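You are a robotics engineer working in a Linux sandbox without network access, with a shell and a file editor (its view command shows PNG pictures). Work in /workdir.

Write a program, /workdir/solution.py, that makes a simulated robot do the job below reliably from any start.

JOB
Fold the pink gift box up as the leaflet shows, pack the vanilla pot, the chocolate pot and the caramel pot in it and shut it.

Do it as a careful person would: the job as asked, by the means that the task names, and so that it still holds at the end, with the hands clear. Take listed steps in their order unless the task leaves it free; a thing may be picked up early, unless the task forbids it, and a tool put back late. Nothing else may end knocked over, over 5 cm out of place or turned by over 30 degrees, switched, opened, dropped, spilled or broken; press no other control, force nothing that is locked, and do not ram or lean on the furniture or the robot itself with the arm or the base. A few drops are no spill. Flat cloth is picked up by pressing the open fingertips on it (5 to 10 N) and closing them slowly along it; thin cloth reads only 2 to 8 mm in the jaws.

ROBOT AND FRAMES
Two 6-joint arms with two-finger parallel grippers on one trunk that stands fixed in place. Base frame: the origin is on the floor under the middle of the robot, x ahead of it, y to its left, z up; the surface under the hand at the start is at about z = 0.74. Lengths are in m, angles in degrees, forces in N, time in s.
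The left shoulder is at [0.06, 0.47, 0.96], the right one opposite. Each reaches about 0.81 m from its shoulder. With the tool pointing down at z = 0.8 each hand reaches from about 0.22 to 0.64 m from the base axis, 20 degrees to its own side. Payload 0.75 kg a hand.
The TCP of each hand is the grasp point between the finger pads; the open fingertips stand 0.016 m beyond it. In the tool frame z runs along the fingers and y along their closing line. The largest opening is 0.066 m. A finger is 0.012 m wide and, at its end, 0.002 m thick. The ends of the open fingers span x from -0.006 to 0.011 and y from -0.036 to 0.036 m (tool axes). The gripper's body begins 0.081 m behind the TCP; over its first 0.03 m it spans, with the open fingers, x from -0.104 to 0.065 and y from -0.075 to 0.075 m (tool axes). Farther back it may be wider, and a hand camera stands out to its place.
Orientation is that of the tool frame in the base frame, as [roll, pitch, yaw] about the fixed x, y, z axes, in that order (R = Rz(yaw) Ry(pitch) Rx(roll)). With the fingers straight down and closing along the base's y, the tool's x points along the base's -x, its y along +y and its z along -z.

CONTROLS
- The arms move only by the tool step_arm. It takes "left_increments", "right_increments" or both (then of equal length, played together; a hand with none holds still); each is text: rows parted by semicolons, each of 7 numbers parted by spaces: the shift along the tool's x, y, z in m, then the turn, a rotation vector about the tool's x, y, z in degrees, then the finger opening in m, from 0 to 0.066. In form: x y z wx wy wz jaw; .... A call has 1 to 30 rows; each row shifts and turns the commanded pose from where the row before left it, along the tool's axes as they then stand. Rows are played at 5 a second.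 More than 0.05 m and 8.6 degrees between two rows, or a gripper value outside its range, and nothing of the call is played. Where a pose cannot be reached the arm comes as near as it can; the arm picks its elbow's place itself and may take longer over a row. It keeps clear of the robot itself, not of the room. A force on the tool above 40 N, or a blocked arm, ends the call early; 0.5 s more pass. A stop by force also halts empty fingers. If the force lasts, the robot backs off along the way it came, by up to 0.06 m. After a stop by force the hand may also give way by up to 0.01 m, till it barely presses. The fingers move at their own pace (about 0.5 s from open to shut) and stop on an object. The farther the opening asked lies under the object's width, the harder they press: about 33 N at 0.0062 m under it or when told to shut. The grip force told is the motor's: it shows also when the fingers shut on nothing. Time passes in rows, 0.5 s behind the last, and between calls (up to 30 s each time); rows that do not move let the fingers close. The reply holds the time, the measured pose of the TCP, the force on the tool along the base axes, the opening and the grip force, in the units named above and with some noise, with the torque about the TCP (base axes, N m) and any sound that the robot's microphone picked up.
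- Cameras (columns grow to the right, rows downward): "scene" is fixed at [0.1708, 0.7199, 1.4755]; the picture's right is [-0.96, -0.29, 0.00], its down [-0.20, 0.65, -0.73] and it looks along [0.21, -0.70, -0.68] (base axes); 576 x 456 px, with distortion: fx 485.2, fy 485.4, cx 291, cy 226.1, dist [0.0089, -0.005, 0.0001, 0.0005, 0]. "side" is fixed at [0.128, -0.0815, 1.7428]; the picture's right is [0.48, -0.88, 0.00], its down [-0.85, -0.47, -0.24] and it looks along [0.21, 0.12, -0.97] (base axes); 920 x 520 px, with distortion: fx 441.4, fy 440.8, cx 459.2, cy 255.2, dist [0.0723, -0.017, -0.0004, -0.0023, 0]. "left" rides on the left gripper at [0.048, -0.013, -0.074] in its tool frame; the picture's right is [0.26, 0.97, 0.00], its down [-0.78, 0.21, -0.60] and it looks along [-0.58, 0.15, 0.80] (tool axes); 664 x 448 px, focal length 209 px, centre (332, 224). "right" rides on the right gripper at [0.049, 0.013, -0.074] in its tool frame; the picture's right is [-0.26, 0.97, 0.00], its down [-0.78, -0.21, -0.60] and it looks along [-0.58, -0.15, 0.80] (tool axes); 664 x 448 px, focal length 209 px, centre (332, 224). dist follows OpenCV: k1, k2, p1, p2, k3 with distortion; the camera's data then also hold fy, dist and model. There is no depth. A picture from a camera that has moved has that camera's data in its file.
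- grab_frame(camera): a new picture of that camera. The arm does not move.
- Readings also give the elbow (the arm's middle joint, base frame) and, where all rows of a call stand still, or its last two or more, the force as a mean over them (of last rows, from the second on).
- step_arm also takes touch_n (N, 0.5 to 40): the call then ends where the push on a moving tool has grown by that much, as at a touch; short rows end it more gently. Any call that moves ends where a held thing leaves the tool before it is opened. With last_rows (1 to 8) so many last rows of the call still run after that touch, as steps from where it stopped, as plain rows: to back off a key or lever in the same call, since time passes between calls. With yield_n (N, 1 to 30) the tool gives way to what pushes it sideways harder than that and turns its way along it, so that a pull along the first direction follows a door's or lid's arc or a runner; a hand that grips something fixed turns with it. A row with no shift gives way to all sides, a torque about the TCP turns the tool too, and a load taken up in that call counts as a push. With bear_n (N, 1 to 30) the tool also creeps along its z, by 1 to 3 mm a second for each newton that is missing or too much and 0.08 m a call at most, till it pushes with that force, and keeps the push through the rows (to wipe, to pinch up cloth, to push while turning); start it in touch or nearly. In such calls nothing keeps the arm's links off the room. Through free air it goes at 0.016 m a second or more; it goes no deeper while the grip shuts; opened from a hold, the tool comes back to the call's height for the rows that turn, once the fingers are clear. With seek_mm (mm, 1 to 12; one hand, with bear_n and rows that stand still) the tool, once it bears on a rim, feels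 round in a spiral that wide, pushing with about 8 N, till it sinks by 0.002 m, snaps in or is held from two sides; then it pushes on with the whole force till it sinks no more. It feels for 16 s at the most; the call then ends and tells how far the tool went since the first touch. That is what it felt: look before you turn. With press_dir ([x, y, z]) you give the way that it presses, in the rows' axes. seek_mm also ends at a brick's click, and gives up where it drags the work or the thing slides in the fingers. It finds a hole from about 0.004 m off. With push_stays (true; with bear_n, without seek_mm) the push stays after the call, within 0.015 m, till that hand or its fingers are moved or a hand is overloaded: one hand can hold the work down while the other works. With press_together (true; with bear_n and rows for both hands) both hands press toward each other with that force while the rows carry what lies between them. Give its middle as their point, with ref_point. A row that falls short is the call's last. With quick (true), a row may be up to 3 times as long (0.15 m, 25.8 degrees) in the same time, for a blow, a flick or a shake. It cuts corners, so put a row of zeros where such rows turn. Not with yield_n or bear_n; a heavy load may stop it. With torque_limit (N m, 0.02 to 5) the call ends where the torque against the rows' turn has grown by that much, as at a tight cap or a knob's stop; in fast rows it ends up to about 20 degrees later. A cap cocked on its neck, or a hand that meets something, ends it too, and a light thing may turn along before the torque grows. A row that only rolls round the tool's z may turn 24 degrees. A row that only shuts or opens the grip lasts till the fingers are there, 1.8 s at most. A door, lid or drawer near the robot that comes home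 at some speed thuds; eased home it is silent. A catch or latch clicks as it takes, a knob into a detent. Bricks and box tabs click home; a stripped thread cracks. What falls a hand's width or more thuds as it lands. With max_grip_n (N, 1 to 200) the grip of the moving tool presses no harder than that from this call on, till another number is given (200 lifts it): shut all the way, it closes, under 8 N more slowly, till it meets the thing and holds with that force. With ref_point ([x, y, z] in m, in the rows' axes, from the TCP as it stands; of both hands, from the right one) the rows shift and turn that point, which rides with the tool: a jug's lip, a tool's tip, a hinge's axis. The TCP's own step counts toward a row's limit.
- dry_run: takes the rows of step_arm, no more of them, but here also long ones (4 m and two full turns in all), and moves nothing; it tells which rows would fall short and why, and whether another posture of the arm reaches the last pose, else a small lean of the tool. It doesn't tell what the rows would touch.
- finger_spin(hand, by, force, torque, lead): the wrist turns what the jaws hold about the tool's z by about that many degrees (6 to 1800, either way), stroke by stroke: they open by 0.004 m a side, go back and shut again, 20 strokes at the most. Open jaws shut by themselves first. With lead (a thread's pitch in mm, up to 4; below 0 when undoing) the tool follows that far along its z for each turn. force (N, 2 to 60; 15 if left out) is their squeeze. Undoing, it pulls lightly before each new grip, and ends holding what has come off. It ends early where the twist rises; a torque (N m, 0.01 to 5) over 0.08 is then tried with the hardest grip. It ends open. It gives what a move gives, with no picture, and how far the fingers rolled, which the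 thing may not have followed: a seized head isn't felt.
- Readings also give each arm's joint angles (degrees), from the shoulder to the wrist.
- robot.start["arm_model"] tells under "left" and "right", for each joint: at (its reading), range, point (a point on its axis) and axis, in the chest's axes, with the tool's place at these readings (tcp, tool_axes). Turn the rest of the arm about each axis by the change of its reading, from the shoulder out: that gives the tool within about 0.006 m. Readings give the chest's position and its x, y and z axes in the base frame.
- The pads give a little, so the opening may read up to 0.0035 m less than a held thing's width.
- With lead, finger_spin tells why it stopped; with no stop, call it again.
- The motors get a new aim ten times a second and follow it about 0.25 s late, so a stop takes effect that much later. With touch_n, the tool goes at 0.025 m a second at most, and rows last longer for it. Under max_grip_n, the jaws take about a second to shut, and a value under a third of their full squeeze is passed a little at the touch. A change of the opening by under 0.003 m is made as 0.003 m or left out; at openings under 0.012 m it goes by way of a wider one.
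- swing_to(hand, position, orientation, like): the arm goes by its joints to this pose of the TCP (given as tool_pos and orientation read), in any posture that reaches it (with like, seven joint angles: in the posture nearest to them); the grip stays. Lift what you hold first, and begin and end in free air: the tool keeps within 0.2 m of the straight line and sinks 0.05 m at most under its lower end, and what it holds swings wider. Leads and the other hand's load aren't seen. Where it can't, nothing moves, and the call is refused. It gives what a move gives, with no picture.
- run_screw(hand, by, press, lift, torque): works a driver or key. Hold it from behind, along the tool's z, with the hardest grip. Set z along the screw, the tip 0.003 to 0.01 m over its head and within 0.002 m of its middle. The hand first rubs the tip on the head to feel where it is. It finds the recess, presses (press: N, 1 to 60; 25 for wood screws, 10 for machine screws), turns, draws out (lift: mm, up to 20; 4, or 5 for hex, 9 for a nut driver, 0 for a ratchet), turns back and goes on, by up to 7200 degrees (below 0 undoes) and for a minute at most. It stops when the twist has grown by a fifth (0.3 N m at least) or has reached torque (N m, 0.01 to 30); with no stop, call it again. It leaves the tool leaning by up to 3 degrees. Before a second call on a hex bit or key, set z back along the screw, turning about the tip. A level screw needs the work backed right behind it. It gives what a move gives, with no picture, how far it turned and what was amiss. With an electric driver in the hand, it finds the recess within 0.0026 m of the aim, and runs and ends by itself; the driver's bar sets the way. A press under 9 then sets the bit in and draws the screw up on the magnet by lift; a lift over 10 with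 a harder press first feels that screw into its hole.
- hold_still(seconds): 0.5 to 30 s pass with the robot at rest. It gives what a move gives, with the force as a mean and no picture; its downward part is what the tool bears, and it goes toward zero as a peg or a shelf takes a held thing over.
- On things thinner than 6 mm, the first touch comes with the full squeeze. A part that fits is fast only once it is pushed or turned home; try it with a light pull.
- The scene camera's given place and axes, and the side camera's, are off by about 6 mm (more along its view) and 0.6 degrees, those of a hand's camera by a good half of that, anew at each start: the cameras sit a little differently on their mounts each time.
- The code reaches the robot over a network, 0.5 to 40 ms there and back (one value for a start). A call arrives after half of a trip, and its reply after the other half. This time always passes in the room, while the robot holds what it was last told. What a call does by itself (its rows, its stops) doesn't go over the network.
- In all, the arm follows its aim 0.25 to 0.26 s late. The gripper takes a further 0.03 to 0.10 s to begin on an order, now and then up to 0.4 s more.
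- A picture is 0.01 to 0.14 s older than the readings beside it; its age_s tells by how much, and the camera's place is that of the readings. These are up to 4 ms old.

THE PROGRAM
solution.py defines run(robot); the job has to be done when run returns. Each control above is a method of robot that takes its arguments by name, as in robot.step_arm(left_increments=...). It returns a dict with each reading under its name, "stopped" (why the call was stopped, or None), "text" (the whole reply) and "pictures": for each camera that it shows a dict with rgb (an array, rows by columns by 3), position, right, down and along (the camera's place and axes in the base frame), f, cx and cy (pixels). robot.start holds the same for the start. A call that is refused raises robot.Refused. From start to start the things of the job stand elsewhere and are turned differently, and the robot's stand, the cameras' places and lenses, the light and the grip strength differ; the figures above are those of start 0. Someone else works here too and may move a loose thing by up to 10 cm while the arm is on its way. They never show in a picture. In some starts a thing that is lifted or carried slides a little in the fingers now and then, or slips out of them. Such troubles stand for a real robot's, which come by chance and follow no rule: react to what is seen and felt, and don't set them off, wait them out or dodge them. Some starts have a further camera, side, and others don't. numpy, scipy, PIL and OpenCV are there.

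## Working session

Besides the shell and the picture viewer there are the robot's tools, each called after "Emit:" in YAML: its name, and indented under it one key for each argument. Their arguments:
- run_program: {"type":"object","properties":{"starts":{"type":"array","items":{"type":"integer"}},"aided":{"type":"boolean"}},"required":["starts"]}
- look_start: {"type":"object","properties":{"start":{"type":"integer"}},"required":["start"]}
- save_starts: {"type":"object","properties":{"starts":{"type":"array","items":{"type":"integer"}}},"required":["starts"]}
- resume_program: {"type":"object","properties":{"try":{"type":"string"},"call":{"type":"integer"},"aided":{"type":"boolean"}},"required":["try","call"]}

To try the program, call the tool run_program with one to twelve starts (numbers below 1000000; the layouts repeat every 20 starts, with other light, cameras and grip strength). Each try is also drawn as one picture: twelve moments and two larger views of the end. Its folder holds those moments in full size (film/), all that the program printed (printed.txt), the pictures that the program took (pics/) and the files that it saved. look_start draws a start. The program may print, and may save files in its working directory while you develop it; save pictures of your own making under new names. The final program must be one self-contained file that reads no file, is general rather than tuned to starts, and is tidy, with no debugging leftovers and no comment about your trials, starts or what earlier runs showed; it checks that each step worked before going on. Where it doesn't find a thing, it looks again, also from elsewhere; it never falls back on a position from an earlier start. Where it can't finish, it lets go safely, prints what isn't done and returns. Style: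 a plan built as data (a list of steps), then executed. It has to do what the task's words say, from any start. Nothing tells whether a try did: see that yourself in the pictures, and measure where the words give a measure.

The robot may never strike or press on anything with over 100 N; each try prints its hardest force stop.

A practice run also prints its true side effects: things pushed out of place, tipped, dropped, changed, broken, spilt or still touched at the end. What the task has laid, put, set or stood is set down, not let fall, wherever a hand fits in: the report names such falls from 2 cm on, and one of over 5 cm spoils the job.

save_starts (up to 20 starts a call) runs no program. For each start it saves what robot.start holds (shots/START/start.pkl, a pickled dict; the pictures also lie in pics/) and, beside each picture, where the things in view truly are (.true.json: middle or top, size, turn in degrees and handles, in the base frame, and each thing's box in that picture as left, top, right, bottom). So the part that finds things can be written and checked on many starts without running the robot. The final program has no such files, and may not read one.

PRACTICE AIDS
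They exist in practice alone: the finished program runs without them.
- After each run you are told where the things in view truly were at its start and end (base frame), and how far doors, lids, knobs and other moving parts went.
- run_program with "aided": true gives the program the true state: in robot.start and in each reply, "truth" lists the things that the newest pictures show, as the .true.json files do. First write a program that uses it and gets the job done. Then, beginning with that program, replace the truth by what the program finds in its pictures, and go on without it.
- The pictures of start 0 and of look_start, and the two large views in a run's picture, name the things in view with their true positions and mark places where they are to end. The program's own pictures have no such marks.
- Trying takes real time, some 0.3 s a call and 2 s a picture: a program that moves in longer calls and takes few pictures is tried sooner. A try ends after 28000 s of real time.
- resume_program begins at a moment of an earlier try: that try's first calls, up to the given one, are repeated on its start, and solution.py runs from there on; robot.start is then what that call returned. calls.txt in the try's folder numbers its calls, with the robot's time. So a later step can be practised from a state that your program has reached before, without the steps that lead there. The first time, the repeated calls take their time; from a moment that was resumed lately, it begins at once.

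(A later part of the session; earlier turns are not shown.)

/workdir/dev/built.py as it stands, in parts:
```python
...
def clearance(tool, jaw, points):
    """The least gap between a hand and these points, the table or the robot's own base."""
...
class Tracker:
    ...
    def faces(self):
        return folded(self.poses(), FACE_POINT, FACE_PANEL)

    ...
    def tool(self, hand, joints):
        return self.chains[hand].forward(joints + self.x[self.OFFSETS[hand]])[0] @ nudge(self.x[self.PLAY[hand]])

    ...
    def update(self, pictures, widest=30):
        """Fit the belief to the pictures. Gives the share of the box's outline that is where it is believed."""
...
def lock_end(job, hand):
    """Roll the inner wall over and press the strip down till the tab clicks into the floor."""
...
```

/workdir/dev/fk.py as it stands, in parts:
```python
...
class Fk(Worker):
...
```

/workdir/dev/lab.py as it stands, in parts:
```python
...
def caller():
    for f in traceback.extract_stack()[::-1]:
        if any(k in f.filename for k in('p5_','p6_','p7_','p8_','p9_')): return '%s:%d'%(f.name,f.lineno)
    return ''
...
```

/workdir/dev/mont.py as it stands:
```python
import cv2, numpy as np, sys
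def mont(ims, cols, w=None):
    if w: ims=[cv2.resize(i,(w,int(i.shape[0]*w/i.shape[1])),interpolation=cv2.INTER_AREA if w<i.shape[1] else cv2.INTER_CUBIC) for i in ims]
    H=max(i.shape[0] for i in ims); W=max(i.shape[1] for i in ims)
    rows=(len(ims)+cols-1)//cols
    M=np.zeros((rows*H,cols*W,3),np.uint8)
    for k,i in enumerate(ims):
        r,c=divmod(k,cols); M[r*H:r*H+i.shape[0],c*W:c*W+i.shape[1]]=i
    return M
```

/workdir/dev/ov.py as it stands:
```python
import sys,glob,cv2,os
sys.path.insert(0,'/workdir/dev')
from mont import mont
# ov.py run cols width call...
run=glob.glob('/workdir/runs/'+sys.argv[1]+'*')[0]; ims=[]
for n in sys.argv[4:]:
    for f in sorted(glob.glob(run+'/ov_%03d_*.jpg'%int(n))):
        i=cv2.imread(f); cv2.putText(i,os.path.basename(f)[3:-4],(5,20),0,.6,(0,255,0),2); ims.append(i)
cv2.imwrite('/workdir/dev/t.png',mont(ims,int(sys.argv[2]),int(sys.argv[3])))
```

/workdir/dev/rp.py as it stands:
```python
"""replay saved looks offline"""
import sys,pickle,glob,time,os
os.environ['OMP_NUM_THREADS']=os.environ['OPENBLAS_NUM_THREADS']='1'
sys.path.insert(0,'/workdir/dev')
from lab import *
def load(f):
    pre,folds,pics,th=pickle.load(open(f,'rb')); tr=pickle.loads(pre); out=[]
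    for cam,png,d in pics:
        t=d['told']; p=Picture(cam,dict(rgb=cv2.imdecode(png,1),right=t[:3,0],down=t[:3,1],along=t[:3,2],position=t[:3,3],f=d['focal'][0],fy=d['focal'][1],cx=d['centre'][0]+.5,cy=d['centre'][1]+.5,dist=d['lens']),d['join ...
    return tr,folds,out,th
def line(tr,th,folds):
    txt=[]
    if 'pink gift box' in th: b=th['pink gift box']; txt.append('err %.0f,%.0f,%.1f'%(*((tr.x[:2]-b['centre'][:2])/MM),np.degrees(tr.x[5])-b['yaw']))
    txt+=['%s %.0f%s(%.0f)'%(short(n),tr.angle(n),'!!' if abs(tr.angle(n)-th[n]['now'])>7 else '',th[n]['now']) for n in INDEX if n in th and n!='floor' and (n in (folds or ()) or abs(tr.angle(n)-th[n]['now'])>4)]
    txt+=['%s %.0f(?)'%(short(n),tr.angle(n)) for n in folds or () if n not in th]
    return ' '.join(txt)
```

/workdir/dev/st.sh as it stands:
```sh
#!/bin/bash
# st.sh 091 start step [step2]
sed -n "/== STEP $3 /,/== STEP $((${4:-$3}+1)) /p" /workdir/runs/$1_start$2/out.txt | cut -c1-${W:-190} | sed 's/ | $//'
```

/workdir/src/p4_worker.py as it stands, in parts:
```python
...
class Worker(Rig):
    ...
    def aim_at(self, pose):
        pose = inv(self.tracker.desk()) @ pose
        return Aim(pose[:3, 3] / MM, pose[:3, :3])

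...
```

View /workdir/dev/t.png

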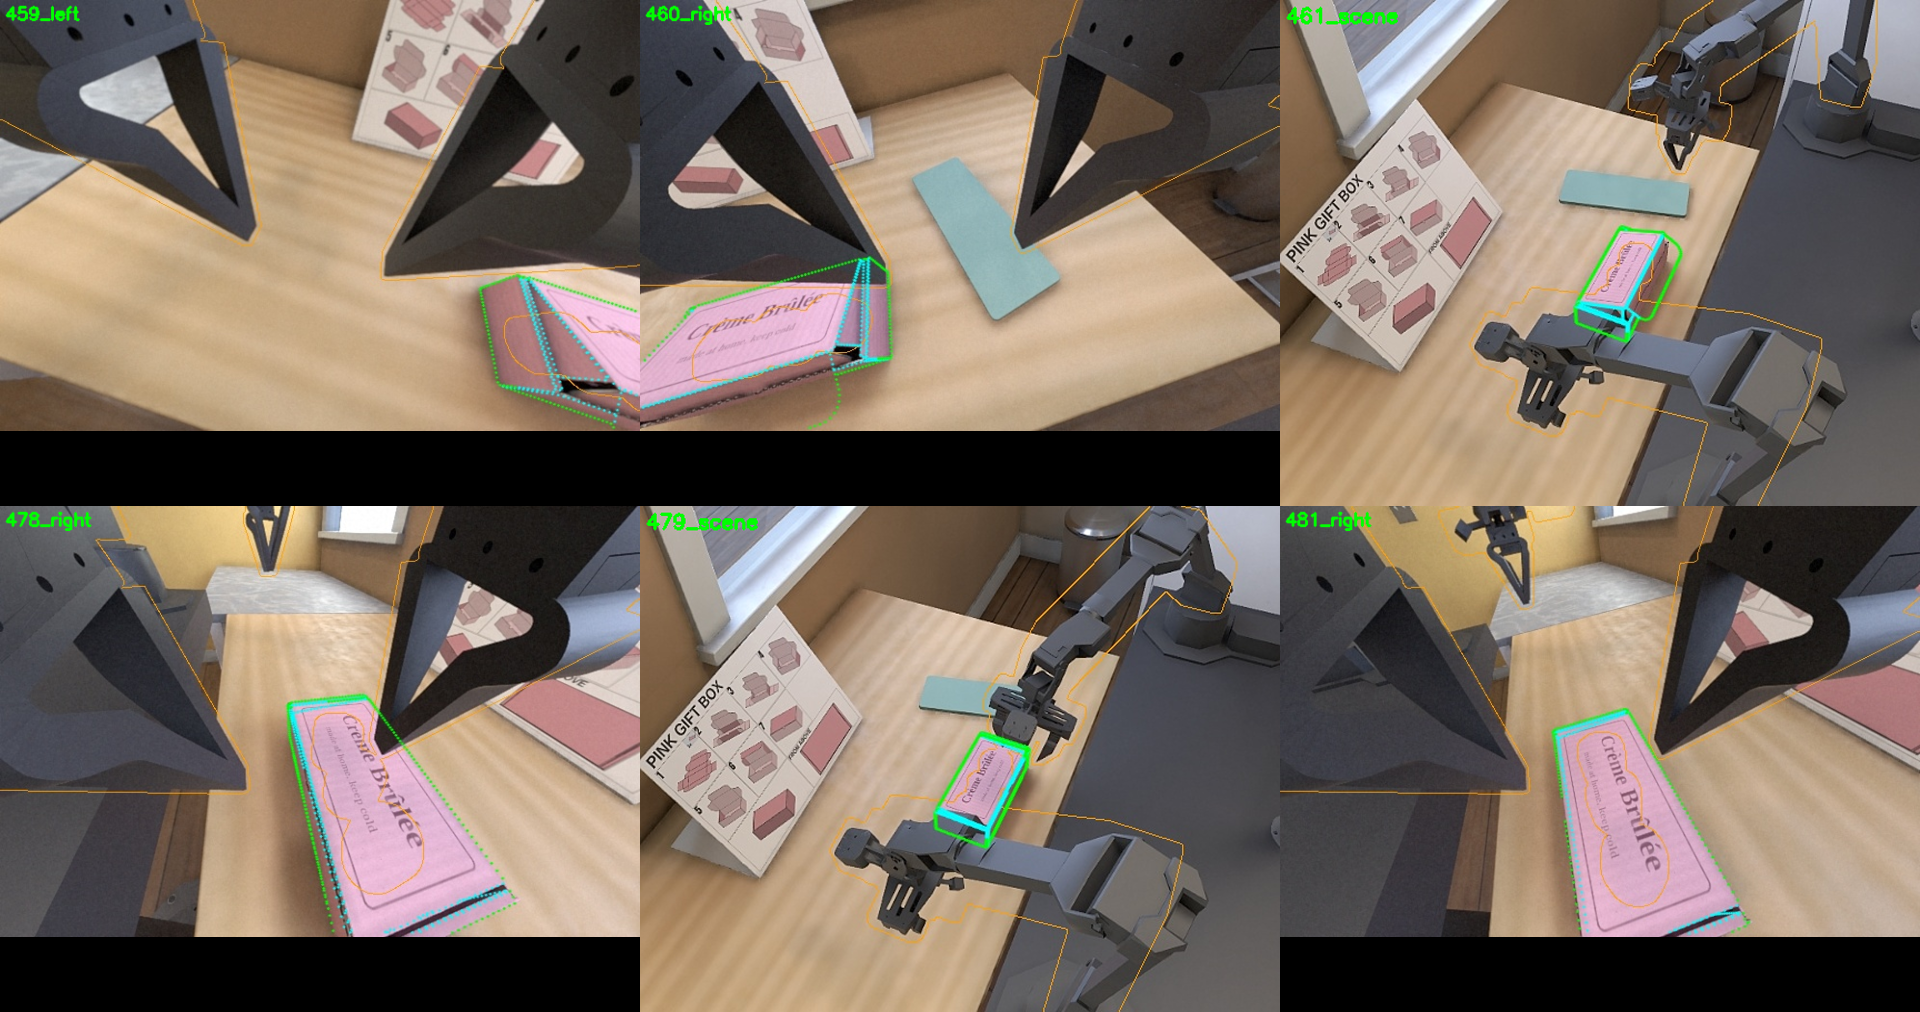

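```bash
cd /workdir && W=210 dev/st.sh 096 29 15 16 | head -70
```

```text
== STEP 15 raise the right end wall @ 235 08:29
236 stand_wall:227 l -103,25,117 e-2.1,-0.1,-2.6 j66.0/0
237 look stand_wall:227 l 147/167 err 3,-2,-0.9 B 67(66) lbe 88(87)
238 stand_wall:230 l -104,25,22 e1.5,-0.1,0.4 j31.8/0
239 stand_wall:230 l -103,25,22 e0.4,-3.7,-1.4 j31.8/0
240 stand_wall:231 l -104,25,22 e0.8,0.0,0.8 j0.9/25 | lbe=90
241 stand_wall:232 l -103,18,7 e1.2,1.1,3.4 j0.9/25 F1,3,2 | B=92
242 stand_wall:235 l -102,19,10 e-0.7,-0.4,-0.5 j0.9/25 F0,3,12
243 raise_end:57 r 217,-0,114 e-2.9,0.8,2.2 j66.0/0
244 look raise_end:57 r 145/152 err 0,-3,-0.3
245 raise_end:58 r 217,0,29 e2.6,-2.8,-2.0 j30.0/0
246 raise_end:59 r 217,0,14 e-1.2,-0.1,-0.2 j30.0/0
247 raise_end:59 r 217,0,14 e-1.9,0.1,-0.2 j30.0/0
248 raise_end:61 r 184,0,40 e-1.9,0.8,3.3 j0.9/25 | ri=46 ro=5 rt=10
249 raise_end:66 r 116,-0,100 e3.2,0.6,-0.4 j0.9/24 | rbe=89 ri=16 ro=75 rt=-0
250 raise_end:68 l 8,18,10 e-2.6,1.3,0.3 j0.9/25 F-6,-4,3 r 232,5,99 e4.3,0.3,-2.5 j0.9/25 F-8,4,-1 | box 346,67,741 -90 t0 lbe=92 ri=22 ro=67 rt=1
251 raise_end:69 l -108,19,10 e0.1,-0.0,-0.1 j0.9/25 F1,2,18
253 raise_end:71 r 154,-0,84 e2.8,1.1,2.9 j39.9/0 | ri=25 ro=35
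254 raise_end:72 r 165,-7,126 e3.9,-1.1,-0.0 j56.1/0
255 raise_end:73 r 169,-8,125 e-0.7,0.6,1.9 j66.0/0
257 look raise_end:73 r 119/127 s 208/213 err -0,-2,-0.5 ro 36(35) ri 23(25)
== STEP 16 lock the right end wall @ 257 10:19
258 lock_end:128 l -103,19,9 e0.1,-0.1,0.2 j0.9/25 F-0,1,-1
259 roll_over:86 r 195,-0,122 e1.8,0.1,0.7 j0.0/19
260 roll_over:89 r 195,-0,72 e0.8,-0.6,0.7 j0.0/19
261 roll_over:89 r 130,-0,90 e2.4,-1.1,-2.6 j0.0/19 | ri=31 ro=61 rt=4
262 roll_over:89 r 112,-0,71 e-0.0,0.7,0.6 j45.0/0 | box 341,69,741 -93 t0 lbe=95 lfe=92 ri=46 ro=74 rt=10
263 roll_over:89 r 93,-0,53 e-1.0,0.1,2.8 j46.2/1 | ri=69 ro=85 rt=14
264 roll_over:89 r 88,-0,41 e-1.5,-0.7,0.4 j38.4/0 | ri=108 ro=90 rt=11
265 roll_over:93 r 103,-0,38 e-1.7,1.0,2.3 j12.0/8 | box 339,66,742 -92 t0 rfe=90 ri=140 rt=19
266 roll_over:93 r 104,-0,38 e1.2,0.9,1.3 j6.0/16 | ri=130 rt=45
267 lock_end:133 l -100,-3,78 e2.6,0.6,1.1 j17.1/0 | box 335,64,742 -91 t0 lbe=87 ri=127 rt=52
269 lock_end:133 l -140,0,102 e1.3,2.0,3.1 j0.0/20
270 lock_end:133 l -140,-0,16 e-0.2,-0.3,1.0 j0.0/19
271 lock_end:133 l -140,-0,2 e-0.4,0.0,0.2 j0.0/20 F2,-1,18
272 press_strip:111 r 104,-0,38 e3.0,-0.6,0.3 j5.1/25 F8,-6,4
273 press_strip:112 r 99,11,55 e3.0,2.9,-0.5 j58.2/0 F2,-2,0 | box 333,63,743 -91 t1 rw=-2
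274 press_strip:114 r 99,11,48 e2.9,2.9,-0.5 j59.1/2 F-3,1,12 | box 333,63,741 -91 t0 ri=126
275 press_strip:117 r 100,11,47 e1.8,3.4,-0.8 j59.4/4 F-7,1,14
276 press_strip:118 r 100,11,46 e1.8,3.5,-0.2 j59.7/4 F-4,2,17 | rt=54
277 press_strip:118 r 100,11,46 e2.0,3.2,-4.3 j60.3/6 F3,1,20
278 press_strip:118 r 100,11,46 e1.9,2.7,-4.6 j60.9/7 F4,0,27
279 press_strip:118 r 100,11,46 e1.7,2.5,-4.7 j61.5/8 F1,1,31
280 press_strip:118 r 100,11,46 e1.7,2.3,-4.8 j61.8/9 F-5,3,35
281 press_strip:117 r 101,11,47 e-0.1,0.5,-1.0 j59.1/2 F-6,2,4
282 press_strip:118 r 101,11,46 e-0.3,0.6,-1.0 j59.7/4 F-5,1,16
283 press_strip:118 r 101,11,46 e-0.4,0.0,-2.6 j60.3/6 F3,-0,21
284 press_strip:118 r 101,11,46 e-0.5,-0.3,-3.1 j60.9/7 F0,1,29
285 press_strip:118 r 101,11,46 e-0.6,-0.4,-3.1 j61.2/7 F-4,2,32
286 press_strip:117 r 99,11,47 e2.4,-0.3,-1.5 j58.8/1 F2,-1,6 | rt=52
287 press_strip:118 r 99,11,46 e1.8,1.2,-2.1 j60.0/5 F3,-1,17
288 press_strip:118 r 99,11,46 e1.8,1.2,-2.6 j60.3/6 F7,-2,22
289 press_strip:118 r 99,11,46 e1.8,2.3,-3.5 j61.2/7 F2,1,28 | rt=50
290 press_strip:118 r 99,11,46 e1.9,2.1,-3.7 j61.5/8 F1,1,32
291 press_strip:118 r 99,11,46 e1.7,2.1,-3.9 j61.8/8 F-6,4,35
292 press_strip:119 r 100,13,67 e-1.0,-1.7,2.4 j58.2/0 | ri=86 ro=77 rt=32
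>>   lock the right end wall: the tab has not clicked
293 let_go:43 l -154,3,70 e-2.9,0.8,0.2 j15.9/0 | box 333,66,741 -91 t0 rbe=87 ri=84 ro=74
294 let_go:43 l -325,-39,161 e-1.1,2.5,0.8 j65.4/0 | B=85 L=-71
295 let_go:43 r 83,-18,132 e-0.0,-3.6,2.2 j66.0/0 | box 331,65,741 -91 t0 B=79 ri=75 ro=52
296 let_go:43 r 215,-35,181 e-0.3,0.6,2.4 j66.0/0
299 look carry_out:59 l 97/99 r 72/135 s 83/83 err 0,0,-0.3 F 86(87) B 78(79) L -39!!(-71) lfe 93(93) lbe 89(87) li 22(23) lw 12(13) rfe 94(89) rbe 87(86) ro 49(52) rt 41!!(31) ri 65!!(75)
300 stand_wall:227 l -103,21,111 e-0.9,-0.2,-0.2 j65.4/0
301 look stand_wall:227 l 99/110 err 2,-1,-0.5 B 77(79) L -40!!(-71) lbe 89(87) rt 41!!(31) ri 66!!(75)
302 stand_wall:230 l -104,21,17 e-0.9,-0.7,1.1 j31.5/0
303 stand_wall:230 l -103,21,17 e-1.1,-0.3,-0.0 j31.5/0
304 stand_wall:231 l -104,21,17 e-0.6,-1.0,-0.6 j0.9/25 | lbe=90
305 stand_wall:232 l -103,18,7 e-0.2,-0.9,2.0 j0.9/25 F3,3,4 | B=92
306 stand_wall:235 l -104,17,9 e-0.1,0.2,-0.0 j0.9/25 F3,3,20
307 lock_end:128 l -104,17,9 e0.2,-0.2,-0.0 j0.9/25 F3,3,0
```

```bash
cd /workdir && W=210 dev/st.sh 096 29 19 21 | head -80
```

```text
== STEP 19 slide the box to the pots @ 385 21:35
386 clamp_end:31 l -103,-8,95 e2.2,0.1,1.9 j66.0/0
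389 look clamp_end:31 l 10/72 r 0/67 s 74/183 err 1,-2,-0.7
390 clamp_end:33 l -103,-8,20 e-0.6,-2.1,0.1 j30.0/0
391 clamp_end:34 l -103,-8,3 e-1.0,-1.1,0.3 j11.7/0 F-1,-0,5
392 clamp_end:35 l -103,-8,2 e0.1,-1.1,1.5 j5.4/25 F-1,-1,9
393 clamp_end:31 r 127,-8,123 e1.2,-1.4,-2.3 j15.9/0 | B=89
394 clamp_end:31 r 103,-0,95 e0.2,0.4,-0.3 j66.0/0
397 look clamp_end:31 r 73/211 l 0/74 s 11/174 err 1,-2,0.1
398 clamp_end:33 r 103,-0,20 e0.2,0.3,0.7 j30.0/0
399 clamp_end:34 r 103,-0,3 e-0.4,0.7,-0.1 j12.0/0 F2,-1,6
400 clamp_end:35 r 103,-0,2 e-0.4,1.1,1.0 j5.4/25 F1,-1,13
401 slide_to_pots:152 l -98,8,3 e-1.7,-3.8,-0.1 j5.4/25 F-7,-6,8 r 108,28,3 e-2.1,-3.3,-0.2 j5.4/25 F8,-6,8 | box 342,64,741 -90 t0
402 slide_to_pots:152 l -102,-4,3 e-2.0,-2.8,-0.4 j5.4/25 F-8,-6,7 r 105,4,3 e-2.3,-2.5,-0.1 j5.4/25 F2,-2,10
403 slide_to_pots:154 l -103,-30,100 e1.5,-1.5,-0.4 j21.3/0 | box 344,64,741 -90 t0 li=86 lt=93
404 slide_to_pots:154 r 102,-30,98 e0.7,0.8,-2.1 j21.3/0 | box 345,69,741 -90 t0 rt=88
405 slide_to_pots:155 r 103,-29,96 e-0.5,0.3,2.4 j66.0/0
407 look slide_to_pots:155 r 68/114 s 99/115 err 1,-2,-0.2
== STEP 20 pack the vanilla pot @ 407 23:22
408 pack_pot:158 l -323,-37,161 e3.2,0.5,2.1 j65.7/0 | L=-68
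409 hover_over:83 r 204,-34,108 e1.1,0.6,-0.5 j66.0/0
412 look sight_pots:49 r 108/220 l 82/107 s 17/17 err 0,-3,-0.2 L 17!!(-68)
413 hover_over:83 r 209,-32,78 e-1.2,1.8,-1.7 j66.0/0
416 look sight_pots:49 r 100/228 l 86/108 s 15/15 err 1,-3,-0.1 L 17!!(-68)
417 grip_pot:97 r 210,-36,63 e-0.7,0.7,-0.4 j66.0/0
418 grip_pot:98 r 210,-36,38 e-0.7,-1.0,0.5 j66.0/0
419 grip_pot:98 r 210,-36,38 e-2.9,0.1,2.1 j66.0/0
420 grip_pot:101 r 210,-36,38 e-3.0,0.2,1.8 j47.4/25
421 carry_pot:110 r 210,-36,98 e2.2,-0.7,-4.5 j47.4/24 | van 309,-147,826 t1
422 carry_pot:111 r -63,1,98 e-0.5,-2.6,-0.7 j47.4/25 | van 344,127,829 t1
425 look carry_pot:113 r 0/40 l 17/67 s 2/35 err 1,-2,-0.1 L 17!!(-68)
426 carry_pot:119 r -63,1,81 e0.2,0.1,0.7 j47.4/25 | van 347,129,814 t0
427 carry_pot:120 r -63,1,61 e1.0,0.0,-0.6 j47.4/25 | van 347,128,793 t0
428 carry_pot:121 r -63,1,39 e1.4,0.3,0.3 j47.4/25 | van 347,127,772 t1
429 carry_pot:122 r -63,1,27 e-0.4,0.1,3.7 j47.4/25 F8,-4,10 | van 347,129,763 t0
430 carry_pot:125 r -63,1,31 e1.4,-0.3,-4.4 j55.5/0
431 carry_pot:126 r -63,1,116 e2.3,-0.6,-4.4 j55.5/0
434 look sight_pots:49 r 0/7 l 20/66 s 0/32 err 1,-1,-0.0 L 17!!(-68)
pots cho -6,-4,1 car -2,1,1 van 1,-4,-0
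== STEP 21 pack the chocolate pot @ 434 24:48
435 hover_over:83 r 236,45,107 e-1.0,3.5,2.4 j66.0/0 q3=22
436 look sight_pots:49 r 95/119 err 2,-3,0.6 L 17!!(-68)
437 hover_over:83 r 234,48,77 e-1.2,0.2,-1.4 j66.0/0
438 look sight_pots:49 r 101/104 err 1,-4,0.6 L 17!!(-68)
439 grip_pot:97 r 234,48,62 e-1.5,-0.4,0.9 j66.0/0
440 grip_pot:98 r 234,48,37 e0.5,-0.4,-0.4 j66.0/0
441 grip_pot:101 r 234,48,37 e0.9,-0.4,-1.2 j47.7/25
442 carry_pot:110 r 234,48,98 e2.6,-3.6,-4.8 j47.7/25 | cho 394,-168,828 t1
443 carry_pot:111 r -2,1,98 e2.9,-1.8,-3.1 j47.7/25 | cho 345,68,829 t1
446 look carry_pot:113 r 0/8 l 15/36 s 0/12 err 63,-9,-72.5 L 8!!(-68)
447 carry_pot:119 r -2,1,80 e1.0,-0.9,2.7 j47.7/25 | box 348,69,755 -90 t16 cho 411,62,817 t1 L=-73 van 356,129,776 t16
448 carry_pot:119 r -2,1,80 e-0.0,0.2,2.0 j47.7/26
449 carry_pot:120 r -2,1,60 e-0.9,1.9,1.6 j47.7/25 | box 363,70,774 -91 t41 B=85 cho 414,60,796 t1 F=91 L=-59 van 400,129,773 t41
450 carry_pot:121 r -2,1,38 e2.0,1.7,-6.2 j47.7/24 | box 385,70,741 -86 t0 B=89 cho 411,60,767 t1 van 407,131,763 t0
451 carry_pot:122 r -2,1,26 e-0.2,-0.1,2.7 j47.7/25 F-0,-3,14 | cho 413,61,763 t0
452 carry_pot:125 r -3,1,29 e0.4,1.5,-3.0 j55.8/0
453 carry_pot:126 r -3,1,114 e-0.1,2.1,-2.9 j55.8/0
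456 look sight_pots:49 r 0/150 l 0/27 s 0/33 err 92,10,-95.3 L 6!!(-60)
>>   pack the chocolate pot: a pot is not seen standing in its place
457 let_go:43 r 162,234,181 e-1.9,0.3,-1.2 j65.7/0 q3=25
460 look carry_out:59 l 72/73 r 103/126 s 8/8 err 1,-2,0.0 lw 83!!(13)
461 hover_over:83 r -62,28,99 e3.6,-3.5,-6.7 j65.7/0 q3=22
463 hover_over:83 r -62,28,99 e-0.5,-1.5,-2.3 j65.7/0 q3=24
466 look sight_pots:49 r 0/14 l 28/65 s 0/38 err 1,-1,-0.1 L 6!!(-60) lw 83!!(13)
467 hover_over:83 r -61,28,69 e-0.1,-0.2,-2.4 j65.7/0 q3=21
470 look sight_pots:49 r 0/5 l 54/72 s 2/35 err 1,-2,-0.1 L 6!!(-60) lw 83!!(13)
473 look sight_pots:49 r 0/5 l 55/72 s 2/36 err 1,-2,-0.1 L 6!!(-60) lw 84!!(13)
474 hover_over:83 r 11,28,99 e2.7,-1.9,-0.5 j65.7/0 q3=22
477 look sight_pots:49 r 1/109 l 9/42 s 0/9 err 1,-1,-0.0 L 6!!(-60)
478 hover_over:83 r 11,28,69 e1.5,-1.4,-4.3 j65.7/0
479 look sight_pots:49 r 28/43 err 0,-1,0.0 L 6!!(-60)
480 look sight_pots:49 r 28/43 err -0,-1,0.1 L 6!!(-60)
pots cho -1,-2,-0 car -4,-4,1 van -2,-4,-0
== STEP 22 pack the caramel pot @ 480 28:15
```

```bash
cd /workdir && ls runs/096_start29 | grep -v -E "^(ov_|look_)"; sed -n '290,298p' runs/096_start29/calls.txt | cut -c1-400; ls runs/096_start29/pics | wc -l; ls runs/096_start29/pics | sed -n '1,400p' | tr '\n' ' ' | cut -c1-1500; ls runs/096_start29/film
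```

```text
calls.txt
film
film.png
out.txt
pics
printed.txt
solution.py
states.pkl
290 639.6 s step_arm
291 640.9 s step_arm
292 643.1 s step_arm
293 645.3 s step_arm
294 647.9 s step_arm
295 649.7 s step_arm
296 653.7 s step_arm
297 653.8 s grab_frame
298 653.8 s grab_frame
404
000_left.json 000_left.png 000_right.json 000_right.png 000_scene.json 000_scene.png 000_side.json 000_side.png 003_left.json 003_left.png 004_right.json 004_right.png 005_scene.json 005_scene.png 006_right.json 006_right.png 009_left.json 009_left.png 010_right.json 010_right.png 012_left.json 012_left.png 013_right.json 013_right.png 021_left.json 021_left.png 022_right.json 022_right.png 024_left.json 024_left.png 025_right.json 025_right.png 032_left.json 032_left.png 047_left.json 047_left.png 048_scene.json 048_scene.png 050_left.json 050_left.png 064_left.json 064_left.png 065_scene.json 065_scene.png 067_left.json 067_left.png 082_left.json 082_left.png 083_scene.json 083_scene.png 085_left.json 085_left.png 098_left.json 098_left.png 099_scene.json 099_scene.png 104_left.json 104_left.png 117_left.json 117_left.png 118_scene.json 118_scene.png 125_left.json 125_left.png 137_left.json 137_left.png 138_scene.json 138_scene.png 140_left.json 140_left.png 154_left.json 154_left.png 155_scene.json 155_scene.png 160_left.json 160_left.png 173_left.json 173_left.png 174_scene.json 174_scene.png 176_left.json 176_left.png 188_left.json 188_left.png 189_scene.json 189_scene.png 190_right.json 190_right.png 197_left.json 197_left.png 198_right.json 198_right.png 200_left.json 200_left.png 201_right.json 201_right.png 208_left.json 208_left.png 209_right.json 209_right.png 211_left.json 211_left.png 212_right.json 212_right.png 218_left.json 218_left.png 219_right.json 219_righ
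00_0s.png
01_95s.png
02_352s.png
03_607s.png
04_912s.png
05_1042s.png
06_1100s.png
07_1152s.png
08_1201s.png
09_1282s.png
10_1360s.png
11_1394s.png
```

```bash
cd /workdir && python3 dev/ov.py 096_start29 3 640 256 257 297 298 299 301
```

```text
(no output)
```

View /workdir/dev/t.png

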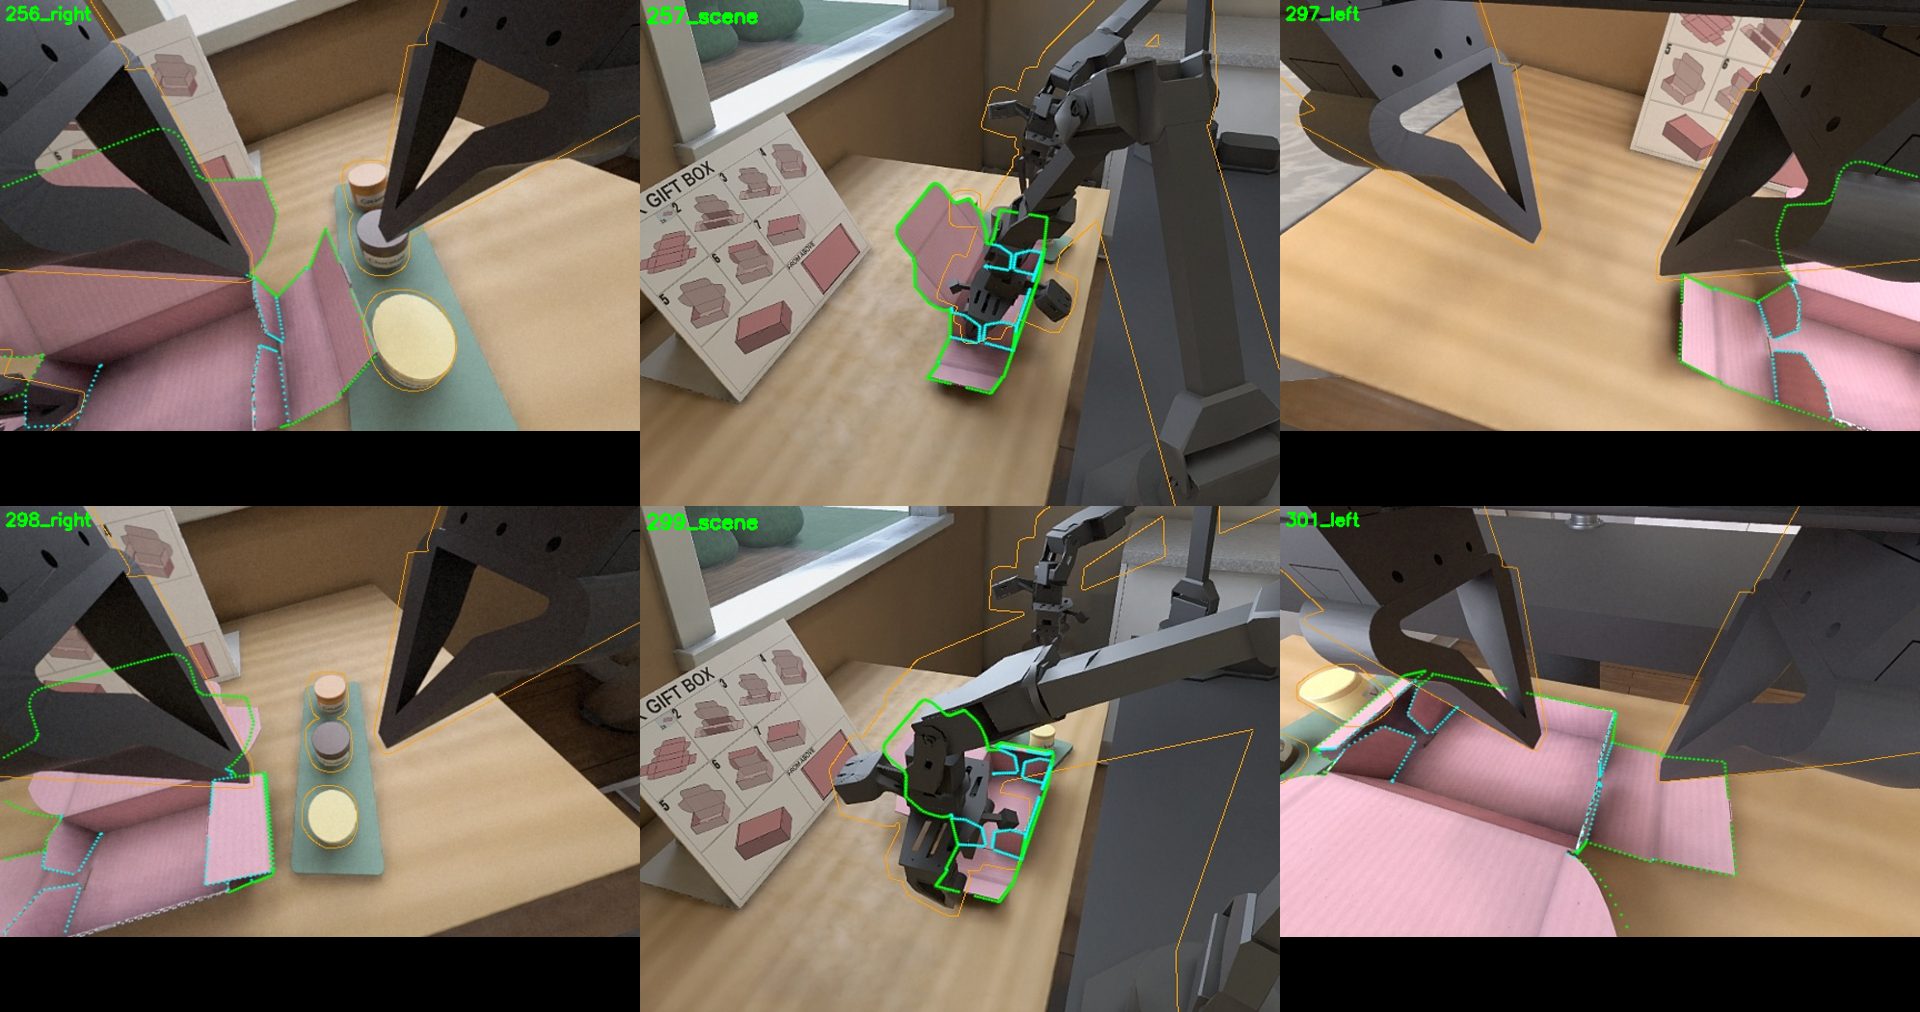

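```bash
cd /workdir && cat dev/fk.py; for s in 22 23 24 25 26 27 28 30 31 32 33; do echo -n "$s: "; grep -E "lock_end:133 l" runs/096_start$s/out.txt | head -2 | cut -c1-100 | tr '\n' ' '; echo; done
```

```text
"""kinematic dry run of the plan: Python errors, reach, clearances"""
from rp import *
import lab,p7_pots,p5_skills,p6_ends
lab.OUT[0]=sys.stdout
st=pickle.load(open('/workdir/runs/090_start2/states.pkl','rb'))
class Fk(Worker):
    n=0; rows=0
    def play(s,paths,free=False,**kw):
        s.n+=1; N=max(map(len,paths.values())); s.rows+=N; worst=(1,0); gap={h:1 for h in paths}; txt=[]
        for i in range(N):
            for h,p in paths.items():
                q,j,f=p[min(i,len(p)-1)]; a=s.arms[h]; a.joints=a.aim=q; a.jaw=j; a.push=f; a.width=max(j,s.thick)
            T={h:s.tracker.tool(h,s.arms[h].joints) for h in HANDS}
            for h in paths:
                o=OTHER[h]; pts=apply(T[o],np.vstack([(p[:,None]+p).reshape(-1,3)/2 for p in hand_parts(s.arms[o].width)]))
                z=T[h].copy(); z[2,3]+=1; worst=min(worst,(clearance(z,s.arms[h].width,pts+(0,0,1)),i))
                if not s.engaged[h]: gap[h]=min(gap[h],clearance(T[h],s.arms[h].width,s.tracker.faces()))
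        for h in paths:
            Q=np.degrees([p[0] for p in paths[h]])
            if Q[:,4].min()<10: txt.append(h[0]+' q5=%.0f'%Q[:,4].min())
            if Q[:,2].min()<26: txt.append(h[0]+' q3=%.0f'%Q[:,2].min())
            if np.abs(Q[:,[3,5]]).max()>168: txt.append(h[0]+' q46=%.0f'%np.abs(Q[:,[3,5]]).max())
            if gap[h]<.005: txt.append(h[0]+' gap=%.0f'%(gap[h]/MM))
        if worst[0]<.012: txt.append('hands/base %.0f'%(worst[0]/MM))
        if txt: print('  ',caller(),N,*txt)
    thick=.001
    def straight_path(s,*a,**k):
        path,miss=Worker.straight_path(s,*a,**k)
        if miss>.001: print('   MISS %.1f'%(miss/MM),caller())
        return path,miss
    def wait(s,t): s.n+=1
    def anchor(s,h): print('   anchor',caller())
    def squeeze(s,h,j,**k): s.arms[h].jaw=j*MM; s.arms[h].width=.06
    def width(s,h):
        c=caller()
        if c.startswith('pry'): return 58
        if c.startswith('roll_over'): return 6
        if c.startswith(('grip','carry','move')) and s.engaged[h]=='pot': return 48
        return s.arms[h].width/MM
    def look(s,*c,folds=()):
        s.n+=len(c)
        for n in folds: s.tracker.expect(n,folds[n],2)
def fake(call,first,last,shift=(0,0,0),pots=None,verbose=True):
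    d,th,k=pickle.loads(st[call]); job=Fk.__new__(Fk); job.__dict__.update(d); job.tracker.loose=BROAD.copy(); job.tracker.x[:2]=np.add(FOLDING_PLACE,np.multiply(shift[:2],MM)); job.tracker.x[5]=np.radians(-90+shift[2])
    if pots: job.tracker.pots={n:np.r_[p,CAP_HEIGHTS[0]] for n,p in zip(POTS,pots)}
    job.packed=set(); p7_pots.sight_pots=lambda job,n,r=0:set(BERTHS); Tracker.caps_in=lambda *a:[]
    sd=p6_ends.__dict__.setdefault('_rs',p6_ends.press_strip)
    def rs(job,*a): sd(job,*a); job.clicks+=1
    p6_ends.press_strip=rs
    for i in range(first,last+1):
        step=PLAN[i]; print('STEP',i,step.text,job.n,job.rows)
        try: step.action(job,*step.arguments)
        except Trouble as e: print('   TROUBLE',e,[f.name+':%d'%f.lineno for f in traceback.extract_tb(e.__traceback__)][1:3])
    print('end',job.n,job.rows); return job
if __name__=='__main__':
    fake(6,int(sys.argv[1]),int(sys.argv[2]),tuple(map(float,sys.argv[3:6])) or (0,0,0))
22: 258 lock_end:133 l -103,3,81 e-0.7,-0.2,-1.8 j16.9/0 | box 356,67,741 -90 t0 lbe=85 259 lock_end:133 l -140,0,102 e0.2,-0.3,-1.4 j0.0/24 |  
23: 252 lock_end:133 l -100,-1,77 e-0.2,1.6,0.1 j16.8/0 | box 344,61,743 -91 t1 lbe=86 ri=127 rt=52 254 lock_end:133 l -140,-0,102 e1.5,0.7,1.3 j0.0/23 | box 343,62,745 -91 t1 
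24: 236 lock_end:133 l -101,-3,75 e-2.1,-1.0,-0.2 j16.9/0 | box 353,63,742 -92 t1 lbe=85 lfe=86 ri=127 r 237 lock_end:133 l -140,0,102 e1.4,1.1,3.2 j0.0/17 |  
25: 241 lock_end:133 l -101,-1,73 e0.8,-0.4,-0.1 j17.0/0 | box 345,69,743 -90 t1 lbe=86 lfe=88 ri=127 rt 242 lock_end:133 l -140,0,102 e1.5,0.5,0.8 j0.0/19 |  
26: 261 lock_end:133 l -103,-3,74 e0.4,-0.7,-0.4 j16.6/0 | lbe=84 263 lock_end:133 l -140,0,102 e0.7,1.3,1.5 j0.0/26 |  
27: 305 lock_end:133 l -98,-2,72 e-1.9,0.2,-2.3 j16.9/0 | box 342,65,743 -92 t1 lbe=86 ri=128 rt=52 306 lock_end:133 l -140,-0,102 e1.6,1.1,1.4 j0.0/24 |  
28: 247 lock_end:133 l -104,-2,75 e-1.0,-0.2,-0.9 j16.9/0 | lbe=85 ri=127 rt=53 249 lock_end:133 l -140,0,102 e1.4,-0.4,0.0 j0.0/25 |  
30: 275 lock_end:133 l -101,1,78 e-1.8,0.9,-1.9 j16.8/0 | lbe=88 ri=127 rt=53 276 lock_end:133 l -140,0,101 e-0.6,-0.4,-0.5 j0.0/25 | box 353,64,742 -91 t0 
31: 278 lock_end:133 l -103,-0,75 e-0.3,-0.8,-1.3 j16.8/0 | box 354,66,744 -92 t1 lbe=87 lfe=87 ri=127 r 280 lock_end:133 l -140,-0,102 e1.2,-0.8,0.1 j0.0/26 |  
32: 250 lock_end:133 l -100,1,76 e-0.2,1.0,-1.2 j16.7/0 | lbe=86 251 lock_end:133 l -140,0,102 e0.3,1.8,-1.0 j0.0/25 | box 341,67,741 -92 t0 
33: 280 lock_end:133 l -101,-6,75 e-0.2,-0.4,0.6 j16.7/0 | lbe=85 ri=128 rt=52 281 lock_end:133 l -140,0,102 e0.3,-0.3,0.7 j0.0/25 |  
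```

```bash
cd /workdir && cat > dev/rt.py <<'EOF'
from fk import *
import fk
def job_at(run,call):
    st=pickle.load(open(f'/workdir/runs/{run}/states.pkl','rb'))
    d,th,k=pickle.loads(st[call]); job=Fk.__new__(Fk); job.__dict__.update(d); return job,k
if __name__=='__main__':
    job,k=job_at(sys.argv[1],int(sys.argv[2]))
    op=Fk.play
    def play(s,paths,free=False,**kw):
        if 'lock_end' in caller() and LEFT in paths:
            print(caller(),len(paths[LEFT]))
            F=s.tracker.faces()
            for q,j,f in paths[LEFT]:
                T=s.tracker.tool(LEFT,q); a=s.aim_at(T@TIP)
                gs=[clearance(T+np.eye(4)*0,j,F[FACE_PANEL==i]) for i in (2,3,4,INDEX['left wing'])]
                print(np.degrees(q).round(),a.point.round(),(a.axes[:,0]*10).round(),(np.array(gs)/MM).round())
        op(s,paths,free,**kw)
    Fk.play=play
    try: lock_end(job,RIGHT)
    except Trouble as e: print(e)
EOF
cd dev && python3 - <<'EOF'
import pickle
print(sorted(pickle.load(open('/workdir/runs/096_start29/states.pkl','rb'))))
EOF
python3 rt.py 096_start29 257
```

```text
[2, 5, 6, 22, 39, 52, 66, 79, 95, 112, 127, 144, 159, 206, 220, 235, 257, 338, 359, 385, 407, 434, 480, 541]
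lock_end:128 2
[  51.   30.  112.  -25.   31. -110.] [-103.   19.   10.] [-0. 10.  3.] [8. 8. 8. 8.]
[  51.   30.  112.  -25.   31. -110.] [-103.   19.    9.] [-0. 10.  3.] [8. 8. 8. 8.]
lock_end:133 7
[  51.   30.  112.  -25.   31. -110.] [-103.   19.    9.] [-0. 10.  3.] [7. 7. 7. 7.]
[  51.   30.  112.  -25.   31. -110.] [-103.   19.    9.] [-0. 10.  3.] [7. 7. 7. 7.]
[  51.   30.  112.  -25.   31. -110.] [-103.   19.    9.] [-0. 10.  3.] [7. 7. 7. 7.]
[  51.   28.  112.  -24.   32. -110.] [-103.   16.   19.] [-0. 10.  3.] [17. 17. 17. 17.]
[  52.   25.  113.  -23.   35. -111.] [-103.   10.   38.] [-0. 10.  3.] [34. 36. 36. 32.]
[  52.   22.  113.  -21.   38. -113.] [-103.    5.   58.] [-0. 10.  3.] [30. 30. 30. 30.]
[  53.   19.  113.  -20.   40. -113.] [-103.   -1.   77.] [-0. 10.  3.] [24. 24. 24. 24.]
lock_end:133 31
[  53.   19.  113.  -20.   40. -113.] [-103.   -1.   77.] [-0. 10.  3.] [24. 24. 24. 24.]
[  52.   18.  113.  -19.   41. -109.] [-106.   -0.   77.] [-1. 10.  3.] [25. 25. 25. 25.]
[  52.   18.  113.  -18.   41. -104.] [-109.   -0.   77.] [-2.  9.  2.] [27. 27. 27. 27.]
[ 51.  18. 113. -17.  41. -99.] [-111.    0.   77.] [-4.  9.  2.] [30. 30. 30. 30.]
[ 51.  18. 113. -15.  42. -95.] [-114.    0.   78.] [-5.  9.  2.] [34. 34. 34. 34.]
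[ 50.  18. 113. -14.  42. -90.] [-116.    0.   78.] [-5.  8.  2.] [39. 39. 39. 39.]
[ 49.  18. 113. -13.  42. -85.] [-118.    1.   78.] [-6.  8.  1.] [46. 46. 46. 42.]
[ 49.  18. 113. -12.  43. -81.] [-121.    0.   79.] [-7.  7.  1.] [53. 54. 49. 40.]
[ 48.  18. 113. -10.  43. -76.] [-123.    0.   79.] [-8.  6.  1.] [56. 61. 52. 41.]
[ 48.  17. 113.  -9.  43. -71.] [-125.    0.   80.] [-8.  5.  1.] [58. 62. 55. 42.]
[ 47.  17. 113.  -8.  44. -66.] [-126.    0.   80.] [-9.  4.  0.] [59. 63. 55. 46.]
[ 46.  17. 113.  -7.  44. -62.] [-128.   -0.   81.] [-9.  3.  0.] [59. 62. 56. 50.]
[ 46.  17. 113.  -6.  44. -57.] [-130.   -0.   81.] [-10.   2.  -0.] [58. 61. 55. 52.]
[ 45.  17. 113.  -4.  45. -52.] [-131.   -0.   82.] [-10.   1.  -0.] [57. 59. 53. 53.]
[ 45.  17. 113.  -3.  45. -48.] [-133.   -1.   83.] [-10.   0.  -0.] [55. 56. 53. 53.]
[ 44.  17. 113.  -2.  45. -43.] [-134.   -1.   83.] [-10.  -1.  -1.] [52. 54. 48. 52.]
[ 43.  17. 113.  -1.  46. -38.] [-135.   -1.   84.] [-10.  -2.  -1.] [53. 56. 46. 49.]
[ 43.  16. 113.   1.  46. -33.] [-136.   -1.   85.] [-10.  -3.  -1.] [57. 52. 51. 48.]
[ 42.  16. 113.   2.  46. -29.] [-137.   -1.   86.] [-9. -4. -1.] [61. 57. 53. 45.]
[ 42.  16. 113.   3.  47. -24.] [-138.   -2.   87.] [-9. -5. -1.] [64. 62. 47. 44.]
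[ 41.  16. 113.   4.  47. -19.] [-138.   -2.   88.] [-8. -6. -1.] [66. 67. 44. 43.]
[ 40.  16. 112.   5.  47. -15.] [-139.   -2.   89.] [-7. -7. -1.] [68. 68. 38. 42.]
[ 40.  16. 112.   7.  48. -10.] [-139.   -2.   91.] [-7. -7. -1.] [68. 69. 36. 46.]
[ 39.  16. 112.   8.  48.  -5.] [-140.   -2.   92.] [-6. -8. -1.] [69. 69. 37. 48.]
[ 39.  16. 112.   9.  48.  -1.] [-140.   -2.   93.] [-5. -9. -1.] [70. 70. 40. 53.]
[ 38.  15. 112.  10.  49.   4.] [-140.   -1.   95.] [-4. -9. -0.] [70. 72. 40. 55.]
[ 37.  15. 112.  12.  49.   9.] [-140.   -1.   96.] [ -3. -10.  -0.] [70. 73. 40. 56.]
[ 37.  15. 112.  13.  49.  14.] [-140.   -1.   98.] [ -2. -10.  -0.] [69. 72. 41. 57.]
[ 36.  15. 112.  14.  50.  18.] [-140.   -0.  100.] [ -1. -10.   0.] [68. 70. 38. 58.]
[ 36.  15. 112.  15.  50.  23.] [-140.    0.  102.] [ -0. -10.   1.] [66. 68. 44. 58.]
[ 36.  15. 112.  15.  50.  23.] [-140.    0.  102.] [ -0. -10.   1.] [66. 68. 44. 58.]
lock_end:133 4
[ 36.  18. 113.  16.  47.  22.] [-140.   -0.   80.] [ -0. -10.   1.] [57. 56. 41. 49.]
[ 36.  20. 114.  17.  43.  20.] [-140.   -0.   58.] [ -0. -10.   1.] [49. 41. 43. 34.]
[ 36.  23. 115.  18.  40.  18.] [-140.   -0.   37.] [ -0. -10.   1.] [36. 36. 36. 13.]
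[ 36.  27. 115.  20.  37.  17.] [-140.   -0.   16.] [ -0. -10.   1.] [14. 14. 14.  0.]
lock_end:133 6
[ 36.  27. 115.  20.  36.  16.] [-140.   -0.   11.] [ -0. -10.   1.] [10. 10. 10.  1.]
[ 36.  28. 115.  21.  35.  16.] [-140.   -0.    7.] [ -0. -10.   1.] [5. 5. 5. 1.]
[ 36.  29. 115.  21.  35.  15.] [-140.   -0.    2.] [ -0. -10.   1.] [1. 1. 1. 1.]
[ 36.  29. 115.  21.  35.  15.] [-140.   -0.    2.] [ -0. -10.   1.] [1. 1. 1. 1.]
[ 36.  29. 115.  21.  35.  15.] [-140.   -0.    2.] [ -0. -10.   1.] [0. 0. 0. 0.]
[ 36.  29. 115.  21.  35.  15.] [-140.   -0.    2.] [ -0. -10.   1.] [0. 0. 0. 0.]
the tab has not clicked
```

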